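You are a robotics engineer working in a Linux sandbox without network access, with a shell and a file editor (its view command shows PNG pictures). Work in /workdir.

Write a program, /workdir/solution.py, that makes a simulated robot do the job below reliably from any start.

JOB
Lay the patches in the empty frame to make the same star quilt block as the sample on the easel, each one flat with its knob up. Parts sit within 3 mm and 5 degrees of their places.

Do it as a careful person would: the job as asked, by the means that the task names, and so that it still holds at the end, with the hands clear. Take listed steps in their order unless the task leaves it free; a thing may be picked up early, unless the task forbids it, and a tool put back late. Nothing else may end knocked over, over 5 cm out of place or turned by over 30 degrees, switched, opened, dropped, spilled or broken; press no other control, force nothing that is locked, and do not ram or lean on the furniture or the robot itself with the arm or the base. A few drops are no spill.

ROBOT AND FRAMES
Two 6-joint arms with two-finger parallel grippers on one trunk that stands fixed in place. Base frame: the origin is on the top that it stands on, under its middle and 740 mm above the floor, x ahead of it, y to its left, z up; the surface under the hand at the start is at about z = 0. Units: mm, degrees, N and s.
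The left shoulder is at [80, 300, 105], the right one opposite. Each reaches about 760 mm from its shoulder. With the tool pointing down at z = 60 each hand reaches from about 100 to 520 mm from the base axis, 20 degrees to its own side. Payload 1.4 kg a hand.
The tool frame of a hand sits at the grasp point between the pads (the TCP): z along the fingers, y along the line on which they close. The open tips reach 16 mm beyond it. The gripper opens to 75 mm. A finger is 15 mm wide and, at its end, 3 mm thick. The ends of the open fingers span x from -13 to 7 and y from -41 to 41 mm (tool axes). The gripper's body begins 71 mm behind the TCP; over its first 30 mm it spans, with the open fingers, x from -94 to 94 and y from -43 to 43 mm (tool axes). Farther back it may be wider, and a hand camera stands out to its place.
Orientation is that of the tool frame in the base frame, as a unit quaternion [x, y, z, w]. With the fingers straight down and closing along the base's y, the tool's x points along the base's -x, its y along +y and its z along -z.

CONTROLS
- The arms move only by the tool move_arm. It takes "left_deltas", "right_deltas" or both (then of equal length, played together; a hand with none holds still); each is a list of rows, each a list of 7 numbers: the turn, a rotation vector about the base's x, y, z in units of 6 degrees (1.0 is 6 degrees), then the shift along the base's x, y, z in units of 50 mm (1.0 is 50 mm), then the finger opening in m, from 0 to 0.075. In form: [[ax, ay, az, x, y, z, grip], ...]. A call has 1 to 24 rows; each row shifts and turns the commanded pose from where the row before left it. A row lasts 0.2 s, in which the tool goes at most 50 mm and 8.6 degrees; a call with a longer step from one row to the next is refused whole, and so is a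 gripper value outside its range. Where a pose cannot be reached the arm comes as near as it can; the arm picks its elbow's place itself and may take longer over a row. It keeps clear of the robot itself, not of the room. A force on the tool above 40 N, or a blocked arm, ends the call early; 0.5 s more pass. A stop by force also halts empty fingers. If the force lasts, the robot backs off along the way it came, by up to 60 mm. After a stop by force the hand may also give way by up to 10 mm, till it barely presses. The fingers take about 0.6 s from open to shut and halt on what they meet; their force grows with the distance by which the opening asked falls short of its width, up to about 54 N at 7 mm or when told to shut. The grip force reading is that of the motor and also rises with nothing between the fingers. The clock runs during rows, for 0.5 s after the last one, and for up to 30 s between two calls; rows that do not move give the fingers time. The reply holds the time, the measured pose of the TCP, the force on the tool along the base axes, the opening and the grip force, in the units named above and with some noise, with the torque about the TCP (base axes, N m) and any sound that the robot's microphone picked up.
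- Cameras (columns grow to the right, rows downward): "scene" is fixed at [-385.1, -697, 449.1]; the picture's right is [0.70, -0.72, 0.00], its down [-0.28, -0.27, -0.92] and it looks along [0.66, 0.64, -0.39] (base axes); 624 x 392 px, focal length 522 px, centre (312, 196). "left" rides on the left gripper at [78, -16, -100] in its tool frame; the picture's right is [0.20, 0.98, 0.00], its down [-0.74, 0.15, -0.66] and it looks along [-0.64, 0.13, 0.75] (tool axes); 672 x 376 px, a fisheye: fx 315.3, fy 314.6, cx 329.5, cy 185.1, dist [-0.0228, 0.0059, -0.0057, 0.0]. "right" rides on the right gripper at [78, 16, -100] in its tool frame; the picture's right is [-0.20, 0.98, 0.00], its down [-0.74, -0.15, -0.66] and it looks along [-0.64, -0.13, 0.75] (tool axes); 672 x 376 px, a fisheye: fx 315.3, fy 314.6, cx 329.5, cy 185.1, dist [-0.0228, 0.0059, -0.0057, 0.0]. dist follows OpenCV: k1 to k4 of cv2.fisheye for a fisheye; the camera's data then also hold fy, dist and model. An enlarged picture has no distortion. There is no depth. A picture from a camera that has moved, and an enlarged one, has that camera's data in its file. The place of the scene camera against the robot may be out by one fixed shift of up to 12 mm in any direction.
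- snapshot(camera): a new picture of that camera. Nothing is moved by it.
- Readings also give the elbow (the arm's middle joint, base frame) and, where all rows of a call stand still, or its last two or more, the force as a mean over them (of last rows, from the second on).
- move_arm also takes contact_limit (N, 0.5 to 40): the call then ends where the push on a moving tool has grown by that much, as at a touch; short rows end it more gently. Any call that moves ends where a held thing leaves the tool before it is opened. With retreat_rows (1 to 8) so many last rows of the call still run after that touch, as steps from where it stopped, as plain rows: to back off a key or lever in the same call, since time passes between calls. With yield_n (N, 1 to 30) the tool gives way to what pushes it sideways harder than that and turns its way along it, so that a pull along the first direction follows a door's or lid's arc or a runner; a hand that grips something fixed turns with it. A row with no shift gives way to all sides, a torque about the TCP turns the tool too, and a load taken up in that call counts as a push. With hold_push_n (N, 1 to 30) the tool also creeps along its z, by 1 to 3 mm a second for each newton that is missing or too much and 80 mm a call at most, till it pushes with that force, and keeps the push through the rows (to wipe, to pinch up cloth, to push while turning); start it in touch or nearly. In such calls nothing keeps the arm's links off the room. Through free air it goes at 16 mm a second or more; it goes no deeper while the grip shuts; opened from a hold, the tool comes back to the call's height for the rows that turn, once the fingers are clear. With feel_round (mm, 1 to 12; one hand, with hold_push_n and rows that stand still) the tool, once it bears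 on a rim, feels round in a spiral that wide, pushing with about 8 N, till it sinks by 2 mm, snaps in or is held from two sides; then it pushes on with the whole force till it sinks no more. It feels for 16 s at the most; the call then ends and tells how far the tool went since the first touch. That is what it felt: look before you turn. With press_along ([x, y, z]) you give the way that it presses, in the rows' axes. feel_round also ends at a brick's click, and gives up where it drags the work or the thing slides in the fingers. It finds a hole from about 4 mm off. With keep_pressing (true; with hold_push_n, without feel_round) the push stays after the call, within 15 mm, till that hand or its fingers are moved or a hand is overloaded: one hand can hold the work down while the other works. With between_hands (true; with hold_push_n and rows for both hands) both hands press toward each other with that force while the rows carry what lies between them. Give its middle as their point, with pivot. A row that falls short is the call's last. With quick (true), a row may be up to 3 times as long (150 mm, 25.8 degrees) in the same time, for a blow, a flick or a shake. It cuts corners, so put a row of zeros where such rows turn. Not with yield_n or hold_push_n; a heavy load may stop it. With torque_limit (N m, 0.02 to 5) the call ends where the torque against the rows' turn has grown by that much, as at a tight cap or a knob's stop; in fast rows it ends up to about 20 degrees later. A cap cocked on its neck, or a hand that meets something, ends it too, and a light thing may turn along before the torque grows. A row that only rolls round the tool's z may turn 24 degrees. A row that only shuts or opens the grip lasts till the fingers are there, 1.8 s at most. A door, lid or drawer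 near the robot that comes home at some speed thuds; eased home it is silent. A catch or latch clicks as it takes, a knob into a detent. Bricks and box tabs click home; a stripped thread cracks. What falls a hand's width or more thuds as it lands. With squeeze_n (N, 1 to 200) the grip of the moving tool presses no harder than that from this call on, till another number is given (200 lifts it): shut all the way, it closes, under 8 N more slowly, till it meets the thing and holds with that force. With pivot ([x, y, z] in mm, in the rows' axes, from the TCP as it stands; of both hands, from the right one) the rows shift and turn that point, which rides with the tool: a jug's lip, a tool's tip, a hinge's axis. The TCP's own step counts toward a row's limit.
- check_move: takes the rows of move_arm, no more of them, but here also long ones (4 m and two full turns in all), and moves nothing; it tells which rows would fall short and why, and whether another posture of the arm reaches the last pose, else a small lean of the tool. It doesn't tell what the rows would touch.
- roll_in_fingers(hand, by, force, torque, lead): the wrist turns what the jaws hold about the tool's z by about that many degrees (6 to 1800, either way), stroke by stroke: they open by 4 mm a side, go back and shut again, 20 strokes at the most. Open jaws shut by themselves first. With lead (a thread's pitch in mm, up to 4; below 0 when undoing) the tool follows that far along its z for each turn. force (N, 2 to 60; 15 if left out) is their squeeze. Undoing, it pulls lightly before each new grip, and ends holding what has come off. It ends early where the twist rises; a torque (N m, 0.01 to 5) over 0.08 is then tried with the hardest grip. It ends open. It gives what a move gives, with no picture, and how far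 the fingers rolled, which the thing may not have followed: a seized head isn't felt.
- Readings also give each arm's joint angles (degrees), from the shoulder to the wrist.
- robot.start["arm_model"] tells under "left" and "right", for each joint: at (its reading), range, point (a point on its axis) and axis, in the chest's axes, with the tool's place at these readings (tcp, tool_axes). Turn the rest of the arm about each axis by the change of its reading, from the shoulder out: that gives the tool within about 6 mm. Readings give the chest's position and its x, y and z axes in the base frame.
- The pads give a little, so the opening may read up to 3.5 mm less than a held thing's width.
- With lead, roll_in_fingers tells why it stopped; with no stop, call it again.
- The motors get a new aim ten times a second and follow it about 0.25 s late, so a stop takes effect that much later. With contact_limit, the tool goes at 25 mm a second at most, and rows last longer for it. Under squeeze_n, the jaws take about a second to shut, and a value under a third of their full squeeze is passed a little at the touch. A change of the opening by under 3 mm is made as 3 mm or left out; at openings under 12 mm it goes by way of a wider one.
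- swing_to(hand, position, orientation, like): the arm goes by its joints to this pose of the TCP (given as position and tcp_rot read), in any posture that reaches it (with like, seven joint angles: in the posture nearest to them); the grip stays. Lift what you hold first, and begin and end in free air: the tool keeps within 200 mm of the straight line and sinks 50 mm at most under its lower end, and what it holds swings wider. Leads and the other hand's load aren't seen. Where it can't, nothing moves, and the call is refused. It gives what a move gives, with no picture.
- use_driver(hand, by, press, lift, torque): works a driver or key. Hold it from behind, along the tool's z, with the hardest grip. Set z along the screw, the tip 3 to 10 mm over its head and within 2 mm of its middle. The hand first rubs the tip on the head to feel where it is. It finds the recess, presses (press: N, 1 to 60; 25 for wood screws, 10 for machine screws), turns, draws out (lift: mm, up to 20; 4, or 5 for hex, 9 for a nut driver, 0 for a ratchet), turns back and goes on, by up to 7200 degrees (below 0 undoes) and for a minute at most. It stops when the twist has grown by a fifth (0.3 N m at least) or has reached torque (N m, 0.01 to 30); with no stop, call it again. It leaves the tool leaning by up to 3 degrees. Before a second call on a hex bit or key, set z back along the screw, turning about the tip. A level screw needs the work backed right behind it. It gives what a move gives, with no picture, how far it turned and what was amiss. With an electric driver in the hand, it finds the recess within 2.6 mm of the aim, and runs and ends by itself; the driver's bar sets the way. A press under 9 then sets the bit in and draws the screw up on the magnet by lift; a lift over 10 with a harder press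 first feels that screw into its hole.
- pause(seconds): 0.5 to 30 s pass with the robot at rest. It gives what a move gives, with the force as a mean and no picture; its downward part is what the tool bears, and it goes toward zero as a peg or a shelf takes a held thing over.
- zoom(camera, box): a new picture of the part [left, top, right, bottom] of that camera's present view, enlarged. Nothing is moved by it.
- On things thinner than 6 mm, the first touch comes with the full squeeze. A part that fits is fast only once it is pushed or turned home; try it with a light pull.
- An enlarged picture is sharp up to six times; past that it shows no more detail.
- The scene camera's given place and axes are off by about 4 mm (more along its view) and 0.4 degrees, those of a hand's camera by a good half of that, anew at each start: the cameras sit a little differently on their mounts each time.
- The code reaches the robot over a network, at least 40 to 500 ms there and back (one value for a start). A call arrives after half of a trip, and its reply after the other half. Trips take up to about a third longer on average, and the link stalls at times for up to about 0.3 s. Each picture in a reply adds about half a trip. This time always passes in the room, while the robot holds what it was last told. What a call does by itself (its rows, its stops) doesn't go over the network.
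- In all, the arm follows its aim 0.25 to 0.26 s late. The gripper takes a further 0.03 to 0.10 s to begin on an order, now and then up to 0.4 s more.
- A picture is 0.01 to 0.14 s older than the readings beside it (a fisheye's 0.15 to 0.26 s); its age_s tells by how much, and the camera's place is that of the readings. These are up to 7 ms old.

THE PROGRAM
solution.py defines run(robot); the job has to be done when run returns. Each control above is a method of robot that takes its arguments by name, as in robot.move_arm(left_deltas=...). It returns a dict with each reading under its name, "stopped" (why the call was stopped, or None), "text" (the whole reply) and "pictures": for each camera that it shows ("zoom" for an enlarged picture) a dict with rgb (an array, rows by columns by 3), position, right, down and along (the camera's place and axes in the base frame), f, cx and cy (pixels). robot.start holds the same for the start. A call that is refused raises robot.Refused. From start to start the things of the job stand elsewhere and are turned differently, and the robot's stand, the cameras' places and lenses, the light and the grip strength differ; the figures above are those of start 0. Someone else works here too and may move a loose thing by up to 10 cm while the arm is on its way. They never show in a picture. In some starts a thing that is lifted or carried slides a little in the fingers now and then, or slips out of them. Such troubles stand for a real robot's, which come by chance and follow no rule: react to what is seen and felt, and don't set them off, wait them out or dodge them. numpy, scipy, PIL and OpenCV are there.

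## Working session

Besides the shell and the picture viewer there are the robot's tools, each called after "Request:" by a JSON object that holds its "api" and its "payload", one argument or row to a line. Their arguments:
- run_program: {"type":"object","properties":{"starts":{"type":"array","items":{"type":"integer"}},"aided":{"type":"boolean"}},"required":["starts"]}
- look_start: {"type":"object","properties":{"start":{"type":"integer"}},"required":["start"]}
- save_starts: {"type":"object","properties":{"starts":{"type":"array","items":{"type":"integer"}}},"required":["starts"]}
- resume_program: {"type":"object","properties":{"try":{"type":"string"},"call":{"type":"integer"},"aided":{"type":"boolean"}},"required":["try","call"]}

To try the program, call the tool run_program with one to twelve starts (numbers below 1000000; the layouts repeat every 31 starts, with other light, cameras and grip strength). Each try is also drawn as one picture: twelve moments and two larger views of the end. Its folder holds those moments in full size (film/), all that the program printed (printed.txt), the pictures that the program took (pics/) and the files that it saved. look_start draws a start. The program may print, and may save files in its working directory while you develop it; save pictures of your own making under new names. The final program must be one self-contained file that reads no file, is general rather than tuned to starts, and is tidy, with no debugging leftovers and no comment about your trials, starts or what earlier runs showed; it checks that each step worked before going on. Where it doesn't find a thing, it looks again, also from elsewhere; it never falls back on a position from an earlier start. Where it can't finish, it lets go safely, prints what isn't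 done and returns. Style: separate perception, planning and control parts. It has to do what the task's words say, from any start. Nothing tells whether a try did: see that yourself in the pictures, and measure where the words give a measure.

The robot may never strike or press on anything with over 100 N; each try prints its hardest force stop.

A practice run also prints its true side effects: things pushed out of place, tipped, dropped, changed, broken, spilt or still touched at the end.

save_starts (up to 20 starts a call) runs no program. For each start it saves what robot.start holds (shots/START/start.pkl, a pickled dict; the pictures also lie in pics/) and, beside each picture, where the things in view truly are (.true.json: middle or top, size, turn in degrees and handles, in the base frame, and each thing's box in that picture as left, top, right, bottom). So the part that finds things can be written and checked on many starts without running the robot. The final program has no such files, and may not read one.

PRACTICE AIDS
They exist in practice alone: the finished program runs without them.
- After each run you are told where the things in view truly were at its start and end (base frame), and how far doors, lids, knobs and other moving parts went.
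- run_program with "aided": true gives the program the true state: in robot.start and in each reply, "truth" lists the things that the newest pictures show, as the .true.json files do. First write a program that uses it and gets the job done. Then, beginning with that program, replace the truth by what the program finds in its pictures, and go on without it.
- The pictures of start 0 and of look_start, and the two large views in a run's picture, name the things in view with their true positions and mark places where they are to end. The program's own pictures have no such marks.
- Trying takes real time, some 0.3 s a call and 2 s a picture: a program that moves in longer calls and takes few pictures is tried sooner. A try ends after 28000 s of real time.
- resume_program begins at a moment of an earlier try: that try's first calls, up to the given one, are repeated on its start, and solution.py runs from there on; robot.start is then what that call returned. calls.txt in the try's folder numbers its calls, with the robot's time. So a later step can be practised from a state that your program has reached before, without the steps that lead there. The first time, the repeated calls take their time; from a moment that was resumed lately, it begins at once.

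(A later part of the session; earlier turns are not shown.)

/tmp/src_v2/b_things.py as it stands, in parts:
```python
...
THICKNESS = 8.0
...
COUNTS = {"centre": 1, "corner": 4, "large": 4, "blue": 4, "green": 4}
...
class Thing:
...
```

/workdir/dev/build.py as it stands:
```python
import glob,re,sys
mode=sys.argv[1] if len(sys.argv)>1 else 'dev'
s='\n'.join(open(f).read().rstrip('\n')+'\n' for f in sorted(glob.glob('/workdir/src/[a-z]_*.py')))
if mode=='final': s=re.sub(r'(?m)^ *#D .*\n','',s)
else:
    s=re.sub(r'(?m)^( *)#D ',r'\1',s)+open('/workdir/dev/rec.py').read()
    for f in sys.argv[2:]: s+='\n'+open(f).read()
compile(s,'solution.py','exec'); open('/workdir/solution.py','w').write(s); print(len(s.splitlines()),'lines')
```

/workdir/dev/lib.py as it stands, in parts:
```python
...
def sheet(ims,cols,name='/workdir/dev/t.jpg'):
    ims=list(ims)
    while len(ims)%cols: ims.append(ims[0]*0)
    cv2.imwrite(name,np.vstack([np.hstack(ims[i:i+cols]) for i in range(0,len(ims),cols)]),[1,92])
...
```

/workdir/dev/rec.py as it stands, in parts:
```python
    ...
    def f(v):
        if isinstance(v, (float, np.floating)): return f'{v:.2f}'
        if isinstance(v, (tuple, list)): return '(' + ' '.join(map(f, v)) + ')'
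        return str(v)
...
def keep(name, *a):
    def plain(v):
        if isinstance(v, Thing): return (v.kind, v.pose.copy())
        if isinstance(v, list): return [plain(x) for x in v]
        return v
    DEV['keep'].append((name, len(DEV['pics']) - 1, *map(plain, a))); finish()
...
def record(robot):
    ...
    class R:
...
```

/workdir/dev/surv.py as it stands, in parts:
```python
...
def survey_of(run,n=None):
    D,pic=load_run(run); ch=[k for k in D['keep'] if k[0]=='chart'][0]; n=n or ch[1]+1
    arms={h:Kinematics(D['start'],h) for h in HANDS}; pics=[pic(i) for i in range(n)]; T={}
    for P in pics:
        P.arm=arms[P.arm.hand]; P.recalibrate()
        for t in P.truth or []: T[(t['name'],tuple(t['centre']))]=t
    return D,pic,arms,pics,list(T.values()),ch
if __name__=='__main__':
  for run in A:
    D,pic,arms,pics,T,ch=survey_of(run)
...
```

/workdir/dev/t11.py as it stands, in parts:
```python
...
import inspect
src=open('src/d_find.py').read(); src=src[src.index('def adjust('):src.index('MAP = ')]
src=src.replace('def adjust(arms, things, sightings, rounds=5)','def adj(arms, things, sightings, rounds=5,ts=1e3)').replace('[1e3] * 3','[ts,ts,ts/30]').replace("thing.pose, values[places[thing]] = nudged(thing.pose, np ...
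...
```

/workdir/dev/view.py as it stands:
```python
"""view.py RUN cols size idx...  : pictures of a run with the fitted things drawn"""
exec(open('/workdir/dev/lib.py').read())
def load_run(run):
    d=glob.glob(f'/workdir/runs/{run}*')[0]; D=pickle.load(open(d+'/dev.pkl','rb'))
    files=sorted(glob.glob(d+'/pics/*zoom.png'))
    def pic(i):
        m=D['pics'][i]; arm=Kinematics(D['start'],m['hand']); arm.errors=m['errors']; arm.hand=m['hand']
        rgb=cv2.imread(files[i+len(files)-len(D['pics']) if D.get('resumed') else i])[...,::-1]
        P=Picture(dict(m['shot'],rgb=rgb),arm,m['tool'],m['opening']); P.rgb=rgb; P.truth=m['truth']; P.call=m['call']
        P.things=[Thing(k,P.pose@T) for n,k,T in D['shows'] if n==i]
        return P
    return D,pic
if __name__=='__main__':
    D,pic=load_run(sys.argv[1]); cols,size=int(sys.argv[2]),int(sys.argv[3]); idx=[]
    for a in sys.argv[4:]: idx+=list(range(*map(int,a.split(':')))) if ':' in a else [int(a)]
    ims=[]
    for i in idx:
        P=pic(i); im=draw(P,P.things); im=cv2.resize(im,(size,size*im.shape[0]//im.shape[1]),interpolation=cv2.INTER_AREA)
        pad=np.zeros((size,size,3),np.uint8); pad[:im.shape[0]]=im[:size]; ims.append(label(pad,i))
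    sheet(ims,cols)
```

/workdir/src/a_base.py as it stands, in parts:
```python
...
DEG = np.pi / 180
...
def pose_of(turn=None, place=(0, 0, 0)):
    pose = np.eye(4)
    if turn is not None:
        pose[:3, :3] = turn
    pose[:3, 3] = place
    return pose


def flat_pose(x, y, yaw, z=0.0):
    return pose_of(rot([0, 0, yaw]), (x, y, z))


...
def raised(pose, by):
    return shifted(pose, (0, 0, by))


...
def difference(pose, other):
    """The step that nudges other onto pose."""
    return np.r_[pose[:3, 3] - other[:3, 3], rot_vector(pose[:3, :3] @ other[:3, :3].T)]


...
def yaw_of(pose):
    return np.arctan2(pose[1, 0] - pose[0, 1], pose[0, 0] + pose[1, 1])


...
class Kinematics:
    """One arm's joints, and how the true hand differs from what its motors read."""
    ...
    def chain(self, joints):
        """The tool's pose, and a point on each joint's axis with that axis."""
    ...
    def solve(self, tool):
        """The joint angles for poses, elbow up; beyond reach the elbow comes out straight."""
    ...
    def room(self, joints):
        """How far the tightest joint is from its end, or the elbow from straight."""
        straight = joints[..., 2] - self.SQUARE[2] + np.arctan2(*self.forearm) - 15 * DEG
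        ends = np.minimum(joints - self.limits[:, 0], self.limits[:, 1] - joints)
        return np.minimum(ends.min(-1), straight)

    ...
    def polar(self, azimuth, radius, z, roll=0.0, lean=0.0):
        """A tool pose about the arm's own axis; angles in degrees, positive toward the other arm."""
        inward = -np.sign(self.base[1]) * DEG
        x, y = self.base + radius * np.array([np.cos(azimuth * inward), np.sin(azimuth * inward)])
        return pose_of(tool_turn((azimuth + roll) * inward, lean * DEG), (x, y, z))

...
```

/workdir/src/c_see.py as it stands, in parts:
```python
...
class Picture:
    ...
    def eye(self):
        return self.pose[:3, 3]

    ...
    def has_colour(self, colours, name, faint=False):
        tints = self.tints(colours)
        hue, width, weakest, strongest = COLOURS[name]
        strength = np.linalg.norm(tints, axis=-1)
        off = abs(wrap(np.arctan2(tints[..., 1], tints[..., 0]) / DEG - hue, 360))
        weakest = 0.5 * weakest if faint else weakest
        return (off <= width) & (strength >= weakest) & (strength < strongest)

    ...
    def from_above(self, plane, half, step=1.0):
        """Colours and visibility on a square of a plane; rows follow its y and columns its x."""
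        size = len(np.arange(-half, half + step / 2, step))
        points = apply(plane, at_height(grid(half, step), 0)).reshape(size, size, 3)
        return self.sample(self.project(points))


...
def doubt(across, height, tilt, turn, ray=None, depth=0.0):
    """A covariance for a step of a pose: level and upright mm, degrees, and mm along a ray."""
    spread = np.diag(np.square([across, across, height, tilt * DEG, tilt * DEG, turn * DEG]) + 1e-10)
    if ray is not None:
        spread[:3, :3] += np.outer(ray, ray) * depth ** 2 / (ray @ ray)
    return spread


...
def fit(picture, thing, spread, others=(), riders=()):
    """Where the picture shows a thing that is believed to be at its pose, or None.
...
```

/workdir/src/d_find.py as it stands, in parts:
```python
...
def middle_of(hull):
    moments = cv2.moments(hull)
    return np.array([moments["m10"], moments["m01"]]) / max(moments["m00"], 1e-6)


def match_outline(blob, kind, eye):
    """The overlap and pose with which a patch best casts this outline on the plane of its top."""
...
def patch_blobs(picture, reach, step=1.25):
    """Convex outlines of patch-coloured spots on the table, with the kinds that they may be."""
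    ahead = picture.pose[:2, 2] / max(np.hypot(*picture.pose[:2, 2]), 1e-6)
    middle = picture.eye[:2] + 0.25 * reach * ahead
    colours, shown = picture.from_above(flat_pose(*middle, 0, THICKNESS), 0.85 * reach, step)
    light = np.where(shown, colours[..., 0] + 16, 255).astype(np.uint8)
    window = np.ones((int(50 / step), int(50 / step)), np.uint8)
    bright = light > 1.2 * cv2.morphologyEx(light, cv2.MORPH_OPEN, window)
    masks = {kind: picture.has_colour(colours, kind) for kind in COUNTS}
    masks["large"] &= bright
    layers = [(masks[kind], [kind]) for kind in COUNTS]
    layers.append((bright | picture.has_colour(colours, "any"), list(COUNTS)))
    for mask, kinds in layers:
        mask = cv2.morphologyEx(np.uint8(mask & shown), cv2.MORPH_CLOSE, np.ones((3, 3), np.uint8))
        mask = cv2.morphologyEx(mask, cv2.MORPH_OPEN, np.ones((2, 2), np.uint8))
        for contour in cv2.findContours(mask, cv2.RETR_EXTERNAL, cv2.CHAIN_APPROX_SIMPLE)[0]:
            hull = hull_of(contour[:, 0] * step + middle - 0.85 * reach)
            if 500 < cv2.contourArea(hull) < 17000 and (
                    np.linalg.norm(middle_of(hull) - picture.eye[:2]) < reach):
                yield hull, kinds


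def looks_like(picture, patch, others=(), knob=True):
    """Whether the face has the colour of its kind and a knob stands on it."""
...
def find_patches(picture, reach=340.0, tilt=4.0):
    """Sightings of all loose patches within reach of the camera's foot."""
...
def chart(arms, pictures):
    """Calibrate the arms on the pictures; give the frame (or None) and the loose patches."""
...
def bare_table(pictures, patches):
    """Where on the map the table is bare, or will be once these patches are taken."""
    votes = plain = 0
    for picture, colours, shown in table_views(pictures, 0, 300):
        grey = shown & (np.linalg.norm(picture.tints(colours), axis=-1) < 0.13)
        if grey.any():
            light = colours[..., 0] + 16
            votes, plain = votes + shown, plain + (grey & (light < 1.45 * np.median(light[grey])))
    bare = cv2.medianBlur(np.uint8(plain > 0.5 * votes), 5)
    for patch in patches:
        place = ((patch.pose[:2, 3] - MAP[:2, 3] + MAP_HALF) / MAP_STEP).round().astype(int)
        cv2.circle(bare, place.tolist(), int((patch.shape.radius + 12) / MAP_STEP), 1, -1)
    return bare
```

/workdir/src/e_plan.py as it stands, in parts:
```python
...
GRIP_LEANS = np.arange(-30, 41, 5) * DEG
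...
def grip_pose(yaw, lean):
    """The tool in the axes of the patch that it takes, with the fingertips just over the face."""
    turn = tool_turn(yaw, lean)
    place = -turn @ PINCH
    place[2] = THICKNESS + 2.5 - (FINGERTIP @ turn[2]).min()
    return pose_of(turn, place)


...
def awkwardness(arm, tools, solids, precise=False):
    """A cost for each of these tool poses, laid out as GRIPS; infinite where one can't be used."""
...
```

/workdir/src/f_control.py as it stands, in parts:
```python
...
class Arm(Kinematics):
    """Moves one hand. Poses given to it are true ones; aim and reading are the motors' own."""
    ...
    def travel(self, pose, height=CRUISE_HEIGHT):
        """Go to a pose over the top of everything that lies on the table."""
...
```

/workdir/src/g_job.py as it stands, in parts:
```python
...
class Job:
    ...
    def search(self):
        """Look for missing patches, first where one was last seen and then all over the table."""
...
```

View /workdir/dev/t.jpg

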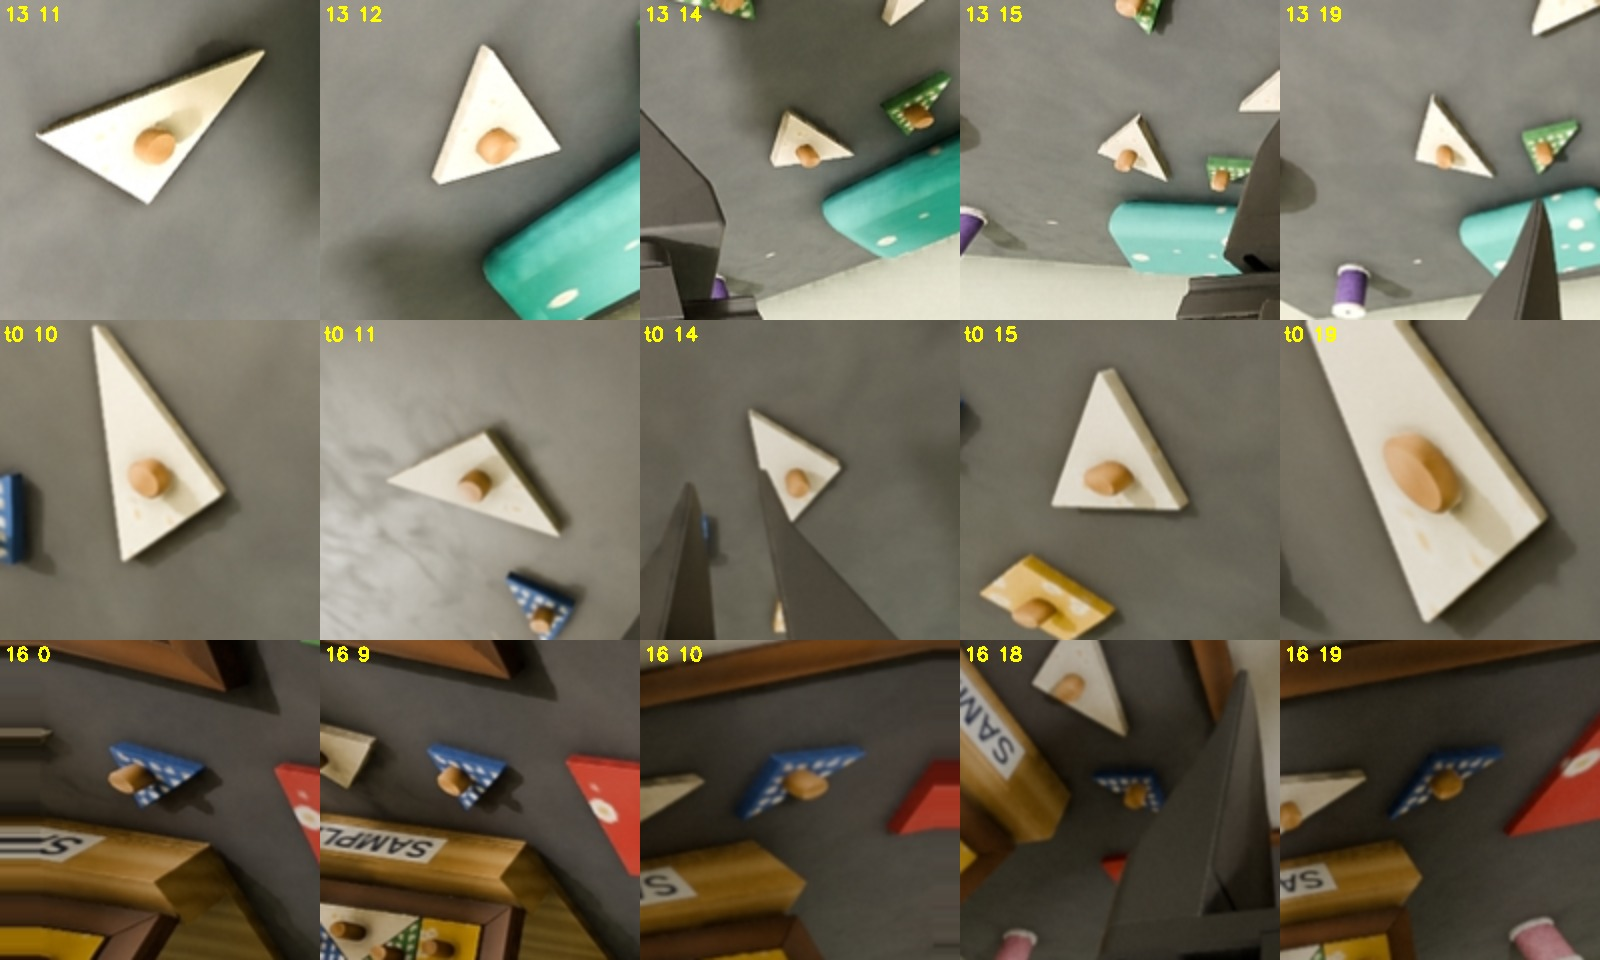

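```bash
cd /workdir && cat > dev/t19.py <<'EOF'
import sys; B=sys.argv[1:]; sys.argv=['x']; exec(open('/workdir/dev/surv.py').read().split("if __name__=='__main__':\n  for")[0])
for run,c,idx in (('017_start13',(526,-374),(11,12,19)),('017_start0',(302,-401),(10,11,15))):
    D,pic,arms,pics,T,ch=survey_of(run)
    for P,p in zip(pics,ch[5]): P.pose=p
    for i in idx:
        P=pics[i]
        for blob,kinds in patch_blobs(P,340):
            if np.linalg.norm(middle_of(blob)-c)<40 and 'large' in kinds:
                sh,pose=match_outline(blob,'large',P.eye); out=[run,i,round(cv2.contourArea(blob)),sh]
                if pose is not None:
                    ray=pose[:3,3]-P.eye; f=fit(P,Thing('large',pose),doubt(2,1,1,6,ray,.015*np.linalg.norm(ray)))
                    out+=[yaw_of(pose)/DEG,looks_like(P,Thing('large',pose),knob=False),f.support,f.shown,looks_like(P,Thing('large',f.pose)),yaw_of(f.pose)/DEG]
                print(*[round(x,2) if isinstance(x,float) else x for x in out])
EOF
python3 dev/t19.py
```

```text
017_start13 12 4275 0.77 90.0 True 0.16 0.96 False 76.23
017_start13 12 4275 0.77 90.0 True 0.16 0.96 False 76.23
017_start13 19 5227 0.0
017_start0 10 6226 0.0
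017_start0 10 9048 0.0
017_start0 11 4400 0.0
017_start0 11 7060 0.0
017_start0 15 5636 0.0
017_start0 15 7144 0.0
```

```bash
cd /workdir && cat > dev/t19.py <<'EOF'
import sys; B=sys.argv[1:]; sys.argv=['x']; exec(open('/workdir/dev/surv.py').read().split("if __name__=='__main__':\n  for")[0])
ims=[]
for run,idx in (('017_start13',(11,19)),('017_start0',(10,15))):
    D,pic,arms,pics,T,ch=survey_of(run)
    for P,p in zip(pics,ch[5]): P.pose=p
    for i in idx:
        picture=P=pics[i]; reach=340; step=1.25
        ahead = picture.pose[:2, 2] / max(np.hypot(*picture.pose[:2, 2]), 1e-6)
        middle = picture.eye[:2] + 0.25 * reach * ahead
        colours, shown = picture.from_above(flat_pose(*middle, 0, THICKNESS), 0.85 * reach, step)
        light = np.where(shown, colours[..., 0] + 16, 255).astype(np.uint8)
        op=cv2.morphologyEx(light, cv2.MORPH_OPEN, np.ones((40,40),np.uint8))
        im=(cv2.cvtColor(colours,cv2.COLOR_LAB2BGR)*255*shown[...,None]).astype(np.uint8)
        for k,c in ((1.2,(255,0,255)),(1.45,(0,255,0))): cv2.drawContours(im,cv2.findContours(np.uint8((light>k*op)&shown),cv2.RETR_LIST,1)[0],-1,c,1)
        ims.append(im)
sheet(ims,4)
EOF
python3 dev/t19.py
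```

```text
(no output)
```

View /workdir/dev/t.jpg

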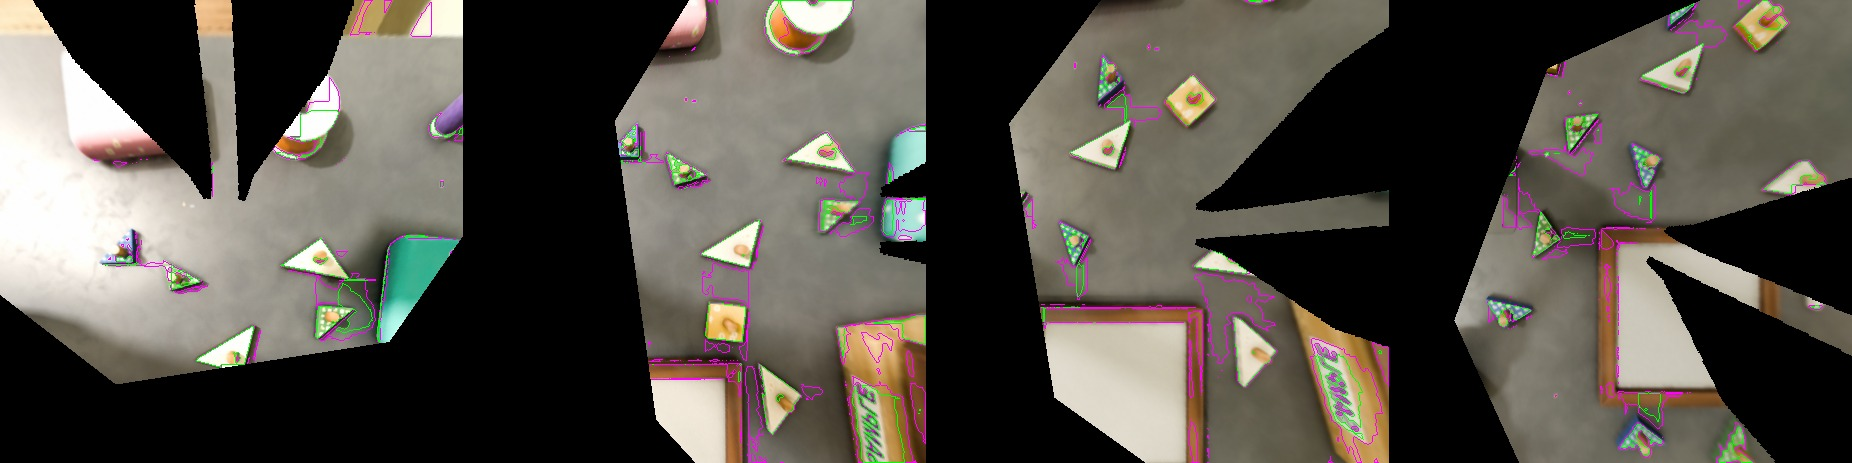

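```bash
cd /workdir && python3 - <<'EOF'
s=open('src/d_find.py').read()
a=s.index('    light = np.where(shown, colours[..., 0] + 16, 255)'); b=s.index('    for mask, kinds in layers:')
s=s[:a]+'''    light = colours[..., 0] + 16
    around = np.where(shown, light, np.percentile(light, 30)).astype(np.uint8)
    contrast = light / cv2.medianBlur(around, 2 * int(55 / step) + 1)
    layers = [(picture.has_colour(colours, kind), [kind]) for kind in COUNTS if kind != "large"]
    layers += [(picture.has_colour(colours, "large") & (contrast > least), ["large"])
               for least in (1.35, 1.15)]
    layers.append(((contrast > 1.25) | picture.has_colour(colours, "any"), list(COUNTS)))
'''+s[b:]
open('src/d_find.py','w').write(s)
EOF
cat > dev/rechart.py <<'EOF'
import sys; B=sys.argv[1:]; sys.argv=['x']; exec(open('/workdir/dev/surv.py').read().split("if __name__=='__main__':\n  for")[0])
for run in B:
    D,pic,arms,pics,T,ch=survey_of(run); t=time.time()
    frame,found=chart(list(arms.values()),pics)
    n=[[s.kind for P in pics for s in find_patches(P,tilt=1.0)].count(k) for k in COUNTS]
    print(run,len(found),'sightings',n,round(time.time()-t),'s missed',[(KIND[t['name']],t['centre'][:2]) for t in T if KIND.get(t['name']) in COUNTS and not any(f.kind==KIND[t['name']] and np.hypot(*(f.pose[:2,3]-t['centre'][:2]))<35 for f in found)])
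EOF
python3 dev/rechart.py 017_start13 017_start0 & python3 dev/rechart.py 017_start16 017_start14; wait; grep -A22 "^\[404 " runs/017_start0/notes.txt | cut -c1-220 | head -30
```

```text
017_start13 17 sightings [5, 17, 16, 14, 17] 147 s missed []
017_start0 17 sightings [4, 11, 18, 15, 20] 153 s missed []
017_start16 17 sightings [4, 16, 18, 13, 16] 160 s missed []
017_start14 17 sightings [3, 18, 18, 9, 21] 146 s missed []
[404 p136 811s] frame ([-1.4  1.5  1.5  0.3  0.2  0.1] 0.98 0.23)
[404 p136 811s] MOVE green right 0.00 [ 134.2 -197. ] [ 58.2 -31.8] lay lean -0.00
[405 p136 817s] send right 24 [ 1.7  2.2 -0.6  0.   0.1 -0. ] 25.80 None ()
[406 p136 818s] send right 1 [ 1.5  2.1 -0.6  0.   0.1 -0. ] 25.80 None ()
[407 p137 818s] pick ([ 0.4  0.8  0.4  0.3  0.3 -0.2] 0.99 0.96)
[408 p137 820s] send right 4 [ 0.8 -0.5  0.5 -0.3  0.2  0.2] 25.80 None ()
[408 p137 820s] settle [-0.2 -0.1  1.3  0.5 -0.2 -0.1]
[409 p137 822s] send right 7 [ 0.2 -0.2  7.7 -0.2  0.1  0.1] 25.80 None (right hand out of reach, approached as far as the arm can)
[409 p137 822s] time_s: 821.6
left_position: [195.6, 462.6, 128.9]
left_tcp_rot: [-0.439, 0.898, 0.016, -0.012]
left_force: [1.1, 1.2, 0.7]
left_ft_torque: [-0.02, 0.0, 0.02]
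left_grip_width: 22.8
left_grasp_force: 0.0
left_joint angles: [-49.1, -3.1, 0.0, 106.9, 76.8, 92.2, 3.1]
left_elbow: [63.9, 304.0, 369.0]
right_position: [136.3, -196.4, 38.0]
right_tcp_rot: [0.962, -0.272, 0.012, 0.005]
right_force: [0.7, -0.3, 1.2]
right_ft_torque: [-0.02, 0.03, -0.01]
right_grip_width: 25.8
right_grasp_force: 0.0
right_joint angles: [74.8, -29.8, 0.0, 146.6, 63.7, 91.4, -73.7]
```

```bash
cd /workdir && grep -A40 "^\[409 p137 822s\] time" runs/017_start0/notes.txt | sed -n 18,24p | cut -c1-400; export OMP_NUM_THREADS=1 OPENBLAS_NUM_THREADS=1; python3 - <<'EOF'
exec(open('/workdir/dev/lib.py').read())
D=pickle.load(open('runs/017_start0/dev.pkl','rb')); a=Kinematics(D['start'],'right'); print(a.limits/DEG)
T=pose_of(Rotation.from_quat([0.962, -0.272, 0.012, 0.005]).as_matrix(),[136.3,-196.4,38]); print(a.solve(T)/DEG,a.solve(raised(T,-8))/DEG,a.room(a.solve(T))/DEG)
print(a.chain(a.solve(T))[1])
EOF
cat dev/x_reach.py; cat runs/011_start14/printed.txt | cut -c1-260 | head -60
```

```text
right hand out of reach, approached as far as the arm can: row 6 (row 6: the arm would meet the robot's body; short by 3.0 mm and 0.0 degrees)
right joints allow a turn about the tool's z of: [50.0, 0.0]
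chest position: [-0.0, 0.1, 104.9]
chest axes: [[1.0, 0.0, 0.0], [0.0, 1.0, 0.0], [0.0, 0.0, 1.0]]
[409 p137 822s] TROUBLE the right arm stopped: out of reach
[410 p137 823s] send right 3 [ 0.7 -0.7  0.7 -0.2  0.1  0.2] 25.80 None ()
[411 p137 825s] send right 7 [ 1.2 -1.6 -1.3 -0.2  0.1  0.1] 25.80 None ()
[[-148.  173.]
 [ -88.  118.]
 [   2.  175.]
 [ -88.   88.]
 [   2.  178.]
 [-118.  118.]]
[ 74.65 -29.72 146.57  63.73  91.38 -73.76] [ 74.65 -29.13 148.17  61.54  91.38 -73.76] 24.269038193274056
[[  60.   -299.9    64.  ]
 [  65.23 -280.59  104.9 ]
 [  30.64 -406.87  334.19]
 [  95.59 -169.91  277.01]
 [ 105.88 -132.59  202.67]
 [  96.2  -171.3   167.78]]
def run(robot):
    robot = record(robot)
    arm = Arm(robot, 'right')
    arm.grip = 26.0
    arm.travel(arm.polar(0, 200, 90))
    def check(tool):
        a = raised(tool, 30); rows = []; last = arm.aim
        for t in (a, tool):
            s = difference(t, last); last = t
            rows.append([*(s[3:] / (6 * DEG)), *(s[:3] / 50), 0.026])
        try: r = robot.check_move(right_deltas=rows)
        except robot.Refused as e: return 'REF ' + str(e)[:80]
        return r['text']
    seen = {}
    for r in (70, 80, 90, 100, 110):
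        for lean in (-15, 0, 15):
            line = ''
            for roll in (0, 30, 60, 75, 90, 110):
                t = check(flat_pose(*(arm.base + [r, 0]), 0) @ grip_pose(roll * DEG, lean * DEG))
                key = ''.join(c for c in t if not c.isdigit())[:200]
                if key not in seen: seen[key] = len(seen); note('TEXT', seen[key], t[:400])
                line += f' {seen[key]}'
            note('r', r, 'lean', lean, line)
    for r in (590, 600, 610, 620, 630, 640):
        line = ''
        for lean in (30, 35, 40, 45):
            tool = flat_pose(*(arm.base + [r, 0]), 0) @ grip_pose(0, lean * DEG)
            t = check(tool)
            key = ''.join(c for c in t if not c.isdigit())[:200]
            if key not in seen: seen[key] = len(seen); note('TEXT', seen[key], t[:400])
            line += f' {seen[key]}({arm.room(arm.solve(tool)) / DEG:.0f})'
        note('far', r, line)
    left = Arm(robot, 'left'); left.grip = 20.0
    left.travel(left.polar(55, 330, 110, 100, 30)); left.look([0, 0, 672, 376]); left.look([230, 20, 430, 220])
    arm.travel(arm.polar(0, 200, 100, 110, 0)); arm.look([0, 0, 672, 376])
    finish()cat: runs/011_start14/printed.txt: No such file or directory
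```

```bash
cd /workdir && cat > dev/x_reach2.py <<'EOF'
def run(robot):
    robot = record(robot)
    arm = Arm(robot, 'right'); arm.grip = 26.0; out = []
    def check(tool):
        rows = []; last = arm.aim
        for t in (raised(tool, 60), tool):
            s = difference(t, last); last = t
            rows.append([*(s[3:] / (6 * DEG)), *(s[:3] / 50), 0.026])
        try: return robot.check_move(right_deltas=rows)['text']
        except robot.Refused as e: return 'REF ' + str(e)[:80]
    for az, rs, leans in ((50, (100, 110, 120, 130, 140, 155), (-20, -10, 0, 10)), (-60, (110, 130), (0,)), (85, (190, 210, 230), (0, -15))):
        for roll in (-110, -90, -70, -45, 0, 45, 70, 90, 110):
            arm.travel(arm.polar(az, 180, 110, roll, 0))
            for r in rs:
                for lean in leans:
                    p = arm.polar(az, r, 0)
                    tool = flat_pose(*p[:2, 3], 0) @ grip_pose((az + roll) * DEG, lean * DEG)
                    out.append((az, r, lean, roll, tool, check(tool)))
    keep('reach', out)
EOF
python3 dev/build.py dev dev/x_reach2.py
```

```text
1746 lines
```

Request:
{"api": "run_program", "payload": {
  "starts": [0],
  "aided": true
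}}

```text
start 0: the program ran to its end; ended at 126 s after 320 calls; force stops 0; side effects: none; picture: runs/018_start0/film.png
truly, at the start (base frame, mm): centre patch middle [244.0, 288.0, 11.0], turned -117.0 degrees; blue point patch middle [88.0, -111.0, 11.0], turned -122.0 degrees; blue point patch middle [293.0, -494.0, 11.0], turned 140.0 degrees; blue point patch middle [255.0, 63.0, 11.0], turned 38.0 degrees; blue point patch middle [250.0, -286.0, 11.0], turned 117.0 degrees; green point patch middle [123.0, -199.0, 11.0], turned 55.0 degrees; green point patch middle [346.0, 211.0, 11.0], turned 9.0 degrees; green point patch middle [364.0, 62.0, 11.0], turned 74.0 degrees; green point patch middle [181.0, -328.0, 11.0], turned -97.0 degrees; large triangle patch middle [481.0, 310.0, 11.0], turned -118.0 degrees; large triangle patch middle [458.0, -272.0, 11.0], turned 8.0 degrees; large triangle patch middle [302.0, -401.0, 11.0], turned 152.0 degrees; large triangle patch middle [491.0, -151.0, 11.0], turned 86.0 degrees; corner patch middle [129.0, -433.0, 11.0], turned 12.0 degrees; corner patch middle [116.0, 135.0, 11.0], turned 141.0 degrees; corner patch middle [605.0, 74.0, 11.0], turned 30.0 degrees
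truly, at the end (base frame, mm): centre patch middle [244.0, 288.0, 11.0], turned -117.0 degrees; blue point patch middle [88.0, -111.0, 11.0], turned -122.0 degrees; blue point patch middle [293.0, -494.0, 11.0], turned 140.0 degrees; blue point patch middle [255.0, 63.0, 11.0], turned 38.0 degrees; blue point patch middle [250.0, -286.0, 11.0], turned 117.0 degrees; green point patch middle [123.0, -199.0, 11.0], turned 55.0 degrees; green point patch middle [346.0, 211.0, 11.0], turned 9.0 degrees; green point patch middle [364.0, 62.0, 11.0], turned 74.0 degrees; green point patch middle [181.0, -328.0, 11.0], turned -97.0 degrees; large triangle patch middle [481.0, 310.0, 11.0], turned -118.0 degrees; large triangle patch middle [458.0, -272.0, 11.0], turned 8.0 degrees; large triangle patch middle [302.0, -401.0, 11.0], turned 152.0 degrees; large triangle patch middle [491.0, -151.0, 11.0], turned 86.0 degrees; corner patch middle [129.0, -433.0, 11.0], turned 12.0 degrees; corner patch middle [116.0, 135.0, 11.0], turned 141.0 degrees; corner patch middle [605.0, 74.0, 11.0], turned 30.0 degrees
```

```bash
cd /workdir && cat > dev/t20.py <<'EOF'
exec(open('/workdir/dev/lib.py').read()); import re
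D=pickle.load(open('runs/018_start0/dev.pkl','rb')); a=Kinematics(D['start'],'right'); R=D['keep'][0][2]
rows={}
for az,r,lean,roll,tool,t in R:
    m=re.search(r'row 2: ([^;]*); short by ([\d.]+)',t); c=awkwardness(a,np.tile(tool,(1,len(GRIP_LEANS),1,1)),[])[0,6]
    s='ok' if 'short' not in t else (('B' if 'body' in m[1] else 'J')+f'{float(m[2]):.0f}' if m else 'r1')
    rows.setdefault((az,r,lean),[]).append(f'{s:>4}/{min(c,99):<2.0f}')
for k,v in rows.items(): print(f'{str(k):16}',*v)
print({re.sub(r'[\d.]+','#',x[5])[:200] for x in R})
EOF
python3 dev/t20.py
```

```text
(50, 100, -20)    B57/99  B34/99   ok/2    ok/99  B30/99  B32/99  B44/2   B44/99  B59/99
(50, 100, -10)     r1/99  B40/99   ok/99   ok/99  B61/99  B40/99  B41/99  B42/99  B61/99
(50, 100, 0)      B61/99  B45/99  B47/99   ok/99   r1/99  B45/99  B43/99  B40/99  B61/99
(50, 100, 10)     B58/99  B48/99  B59/99  B45/99   r1/99  B50/99  B57/99  B43/99  B61/99
(50, 110, -20)    B43/99   ok/3    ok/1    ok/99  B14/99  B18/99  B23/1   B39/3   B39/99
(50, 110, -10)    B42/99   ok/3    ok/2    ok/99  B43/99  B29/99  B16/2   B34/3   B40/99
(50, 110, 0)      B38/99  B15/2    ok/99   ok/99   r1/99  B33/99  B14/99  B29/2   B39/99
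(50, 110, 10)     B28/99  B16/1   B26/99   ok/99   r1/99  B16/99  B26/99  B21/1   B30/99
(50, 120, -20)     ok/1    ok/1    ok/0    ok/2    ok/2    ok/2    ok/0   B30/1   B35/1 
(50, 120, -10)     ok/2    ok/1    ok/0    ok/99  B31/99  B10/99   ok/0   B21/1   B27/2 
(50, 120, 0)       ok/2    ok/0    ok/1    ok/99  B58/99   ok/99   ok/1   B14/0   B21/2 
(50, 120, 10)      ok/2    ok/0    ok/2    ok/3    r1/99  B15/3    ok/2    B6/0   B11/2 
(50, 130, -20)     ok/0    ok/0    ok/0    ok/1    ok/0    ok/1    ok/0    ok/0   B31/0 
(50, 130, -10)     ok/0    ok/0    ok/0    ok/2   B17/99   ok/2    ok/0    ok/0   B21/0 
(50, 130, 0)       ok/0    ok/0    ok/0    ok/2   B49/99   ok/2    ok/0    ok/0   B13/0 
(50, 130, 10)      ok/0    ok/0    ok/0    ok/2    r1/99   ok/2    ok/0    ok/0    ok/0 
(50, 140, -20)     ok/0    ok/0    ok/0    ok/0    ok/0    ok/0    ok/0    ok/0   B24/0 
(50, 140, -10)     ok/0    ok/0    ok/0    ok/0    ok/2    ok/0    ok/0    ok/0   B13/0 
(50, 140, 0)       ok/0    ok/0    ok/0    ok/1   B40/99   ok/1    ok/0    ok/0    ok/0 
(50, 140, 10)      ok/0    ok/0    ok/0    ok/1   B62/99   ok/1    ok/0    ok/0    ok/0 
(50, 155, -20)     ok/0    ok/0    ok/0    ok/0    ok/0    ok/0    ok/0    ok/0   B12/0 
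(50, 155, -10)     ok/0    ok/0    ok/0    ok/0    ok/0    ok/0    ok/0    ok/0    ok/0 
(50, 155, 0)       ok/0    ok/0    ok/0    ok/0   B15/2    ok/0    ok/0    ok/0    ok/0 
(50, 155, 10)      ok/0    ok/0    ok/0    ok/0   B54/99   ok/0    ok/0    ok/0    ok/0 
(-60, 110, 0)     B40/99  B43/2   B39/99  B34/99   r1/99  B36/99   ok/99  B25/2   B38/99
(-60, 130, 0)     B19/0    ok/0    ok/0    ok/2   B49/99   ok/2    ok/0    ok/0    ok/0 
(85, 190, 0)       ok/2    ok/0    ok/0    ok/0    ok/0    ok/0    ok/0    ok/0    ok/0 
(85, 190, -15)     ok/0    ok/0    ok/0    ok/0    ok/1   B50/0    r1/1    r1/0    ok/0 
(85, 210, 0)       ok/99   ok/0    ok/0    ok/0    ok/1   B15/0   B27/0    ok/1    ok/0 
(85, 210, -15)     ok/1    ok/0    ok/0    ok/0    ok/99   r1/3    r1/99   r1/99   ok/0 
(85, 230, 0)      B14/99   ok/99   ok/0    ok/0    ok/3   B56/0   B56/0   B21/2    ok/3 
(85, 230, -15)     ok/99   ok/99   ok/0    ok/0    ok/99   r1/99   r1/99   r1/99   r1/3 
{'every row is in reach', "right hand would fall short: row # (row #: the arm would meet the robot's body; short by # mm and # degrees; no clear posture reaches the last pose from here; it does with the tool turned by [-#, #, -", "right hand would fall short: row # (row #: the arm would meet the robot's body; short by # mm and # degrees; no clear posture reaches the last pose from here; it does with the tool turned by [-#, #, #", "right hand would fall short: row #, # (row #: the arm would meet the robot's body; short by # mm and # degrees; no clear posture reaches the last pose from here; it does with the tool turned by [-#, #", "right hand would fall short: row # (row #: the arm would meet the robot's body; short by # mm and # degrees; no clear posture reaches the last pose from here)", "right hand would fall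 short: row #, # (row #: the arm would meet the robot's body; short by # mm and # degrees; no clear posture reaches the last pose from here; it does with the tool turned by [#, -#", "right hand would fall short: row # (row #: the arm would meet the robot's body; short by # mm and # degrees; no clear posture reaches the last pose from here; it does with the tool turned by [-#, -#, ", "right hand would fall short: row #, # (row #: the arm would meet the robot's body; short by # mm and # degrees; no clear posture reaches the last pose from here)", "right hand would fall short: row #, # (row #: the arm would meet the robot's body; short by # mm and # degrees; no clear posture reaches the last pose from here; it does with the tool turned by [#, #,", "right hand would fall short: row #, # (row #: the arm would meet the robot's body; short by # mm and # degrees; no clear posture reaches the last pose from here; it does with the tool turned by [-#, -", "right hand would fall short: row # (row #: the arm would meet the robot's body; short by # mm and # degrees; no clear posture reaches the last pose from here; it does with the tool turned by [#, #, #]", "right hand would fall short: row # (row #: the arm would meet the robot's body; short by # mm and # degrees; no clear posture reaches the last pose from here; it does with the tool turned by [#, -#, #"}
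```

```bash
cd /workdir && export OMP_NUM_THREADS=1 OPENBLAS_NUM_THREADS=1; cat > dev/t21.py <<'EOF'
exec(open('/workdir/dev/lib.py').read()); import re
from scipy.optimize import differential_evolution
D=pickle.load(open('runs/018_start0/dev.pkl','rb')); a=Kinematics(D['start'],'right'); R=D['keep'][0][2]
T=np.array([r[4] for r in R]); ok=np.array(['short' not in r[5] for r in R]); az=np.array([r[0] for r in R])
T=np.vstack([T,[pose_of(Rotation.from_quat([0.962, -0.272, 0.012, 0.005]).as_matrix(),[136.3,-196.4,30])]]); ok=np.r_[ok,False]; az=np.r_[az,50]
def clear(p,T):
    x0,R0,top,w,wx0,wx1,wz0,wz1,cx,cw,cz0,cz1,tr,tr0=p
    P=[[x,y,z] for x in (wx0,wx1) for y in (-w,-w/2,0,w/2,w) for z in (wz0,wz1)]+[[cx,16+y,z] for y in (-cw,0,cw) for z in (cz0,cz1)]+[[x,y,-35] for x in (-30,8) for y in (-35,35)]
    P=np.array(P,float); q=np.einsum('nij,pj->npi',T[:,:3,:3],P)+T[:,None,:3,3]; x,y,z=np.moveaxis(q,-1,0)
    sh=np.sqrt((x-x0)**2+(y+300)**2+np.maximum(z-top,0)**2)-R0
    return np.minimum(sh,np.hypot(x,y)-np.where(z<65,tr0,tr)).min(1)
def loss(p):
    c=clear(p,T); return np.logaddexp(0,-np.where(ok,c,-c)/1.5).sum()
B=[(55,90),(30,80),(60,200),(40,100),(-50,0),(0,30),(-90,-55),(-140,-90),(70,110),(5,45),(-100,-60),(-140,-100),(30,110),(30,110)]
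r=differential_evolution(loss,B,seed=1,maxiter=150,popsize=10); c=clear(r.x,T)
print(r.x.round(),r.fun,[(R[i][:4] if i<len(R) else 'run',bool(ok[i]),round(c[i])) for i in np.flatnonzero((c>0)!=ok)])
EOF
python3 dev/t21.py
```

```text
[  55.   80.   67.   45.  -50.    0.  -64. -140.   77.    5.  -60. -113.   45.   60.] 164.37906007515272 [((50, 120, -20, -110), True, -4), ((50, 120, -10, -110), True, -3), ((50, 120, 0, -110), True, -3), ((50, 120, 10, -110), True, -1), ((50, 110, -20, -90), True, -3), ((50, 110, -10, -90), True, -6), ((50, 100, -20, -70), True, -3), ((50, 100, -10, -70), True, -7), ((50, 110, 0, -70), True, -2), ((50, 100, 0, -45), True, -3), ((50, 155, 0, 0), False, 5), ((50, 110, -20, 45), False, 1), ((50, 120, 0, 45), True, -8), ((50, 130, 0, 45), True, 0), ((50, 130, 10, 45), True, -4), ((50, 110, -20, 70), False, 5), ((50, 110, -10, 70), False, 1), ((50, 120, -20, 90), False, 4), ((50, 120, -10, 90), False, 2), ((50, 120, 0, 90), False, 2), ((50, 120, 10, 90), False, 3), ((50, 130, -20, 110), False, 3), ((50, 130, -10, 110), False, 1), ((50, 130, 0, 110), False, 2), ((50, 140, -20, 110), False, 11), ((50, 140, -10, 110), False, 10), ((50, 155, -20, 110), False, 24), ((-60, 130, 0, -110), False, 1), ((-60, 110, 0, -45), False, 4), ((-60, 130, 0, 45), True, -5), ((-60, 110, 0, 70), True, -3), ((85, 210, 0, -110), True, -2), ((85, 230, 0, -90), True, -2), ((85, 190, -15, 0), True, -2), ((85, 210, -15, 0), True, -4), ((85, 230, 0, 0), True, -3), ((85, 230, -15, 0), True, -4), ((85, 190, -15, 45), False, 1), ((85, 210, 0, 45), False, 23), ((85, 230, 0, 45), False, 10), ((85, 210, 0, 70), False, 13), ((85, 230, 0, 70), False, 7), ((85, 190, -15, 90), False, 13), ((85, 230, 0, 110), True, -1), ('run', False, 11)]
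```

```bash
cd /workdir && export OMP_NUM_THREADS=1 OPENBLAS_NUM_THREADS=1; cat > dev/t21.py <<'EOF'
exec(open('/workdir/dev/lib.py').read()); import re
from scipy.optimize import differential_evolution
D=pickle.load(open('runs/018_start0/dev.pkl','rb')); a=Kinematics(D['start'],'right'); R=D['keep'][0][2]
T=[];ok=[];tag=[]
for r in R:
    m=re.search(r'short: row 2 \(row 2: ([^;]*); short by ([\d.]+)',r[5])
    if 'short' not in r[5]: T.append(r[4]); ok.append(True); tag.append(r[:4])
    else:
        T.append(r[4]); ok.append(False); tag.append(r[:4])
T.append(pose_of(Rotation.from_quat([0.962, -0.272, 0.012, 0.005]).as_matrix(),[136.3,-196.4,30])); ok.append(False); tag.append('run')
T=np.array(T); ok=np.array(ok)
def clear(p,T):
    x0,x1,R0,top,w,xa,xb,z0,z1,tr,tr0,cx,cy,cz,cr=p
    P=[[x,y,z] for x in np.linspace(xa,xb,9) for y in (-w,0,w) for z in (z0,z1)]+[[cx,cy,cz]]
    rad=np.r_[np.zeros(len(P)-1),cr]
    P=np.array(P,float); q=np.einsum('nij,pj->npi',T[:,:3,:3],P)+T[:,None,:3,3]; x,y,z=np.moveaxis(q,-1,0)
    sh=np.sqrt((x-np.clip(x,x0,x1))**2+(y+300)**2+np.maximum(z-top,0)**2)-R0
    return (np.minimum(sh,np.hypot(x,y)-np.where(z<65,tr0,tr))-rad).min(1)
def loss(p):
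    c=clear(p,T); return np.logaddexp(0,-np.where(ok,c,-c)/1.5).sum()
B=[(-40,60),(30,90),(30,110),(20,200),(20,70),(-110,-30),(20,110),(-90,-55),(-140,-90),(20,70),(20,110),(50,100),(0,30),(-130,-70),(5,50)]
for seed in (1,2):
    r=differential_evolution(loss,B,seed=seed,maxiter=250,popsize=8); c=clear(r.x,T)
    print(r.x.round(),r.fun,[(tag[i],bool(ok[i]),round(c[i])) for i in np.flatnonzero((c>0)!=ok)][:14])
EOF
time python3 dev/t21.py
```

```text
[   3.   30.   78.  110.   58.  -96.   20.  -76. -131.   27.  110.   80.   22.  -70.   13.] 88.66183209562121 [((50, 110, -10, -90), True, -4), ((50, 100, -10, -70), True, -3), ((50, 110, 0, -70), True, -5), ((50, 120, 10, -70), True, -4), ((50, 110, 10, -45), True, -2), ((50, 155, 0, 0), False, 4), ((50, 120, -10, 45), False, 4), ((50, 110, -20, 70), False, 2), ((50, 120, -20, 90), False, 4), ((50, 120, -10, 90), False, 4), ((50, 120, 0, 90), False, 4), ((50, 120, 10, 90), False, 4), ((50, 130, 10, 110), True, -3), ((50, 140, -20, 110), False, 2)]
[  54.   30.   77.  110.   58.  -95.   20.  -75. -127.   27.  110.   81.   23.  -72.   13.] 89.03312248171932 [((50, 110, -10, -90), True, -3), ((50, 100, -10, -70), True, -3), ((50, 110, 0, -70), True, -5), ((50, 120, 10, -70), True, -3), ((50, 110, 10, -45), True, -2), ((50, 155, 0, 0), False, 4), ((50, 120, -10, 45), False, 3), ((50, 110, -20, 70), False, 2), ((50, 120, -20, 90), False, 4), ((50, 120, -10, 90), False, 4), ((50, 120, 0, 90), False, 4), ((50, 120, 10, 90), False, 4), ((50, 130, 10, 110), True, -2), ((50, 140, -20, 110), False, 3)]
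real	1m35.808s
user	1m29.615s
sys	0m5.707s
```

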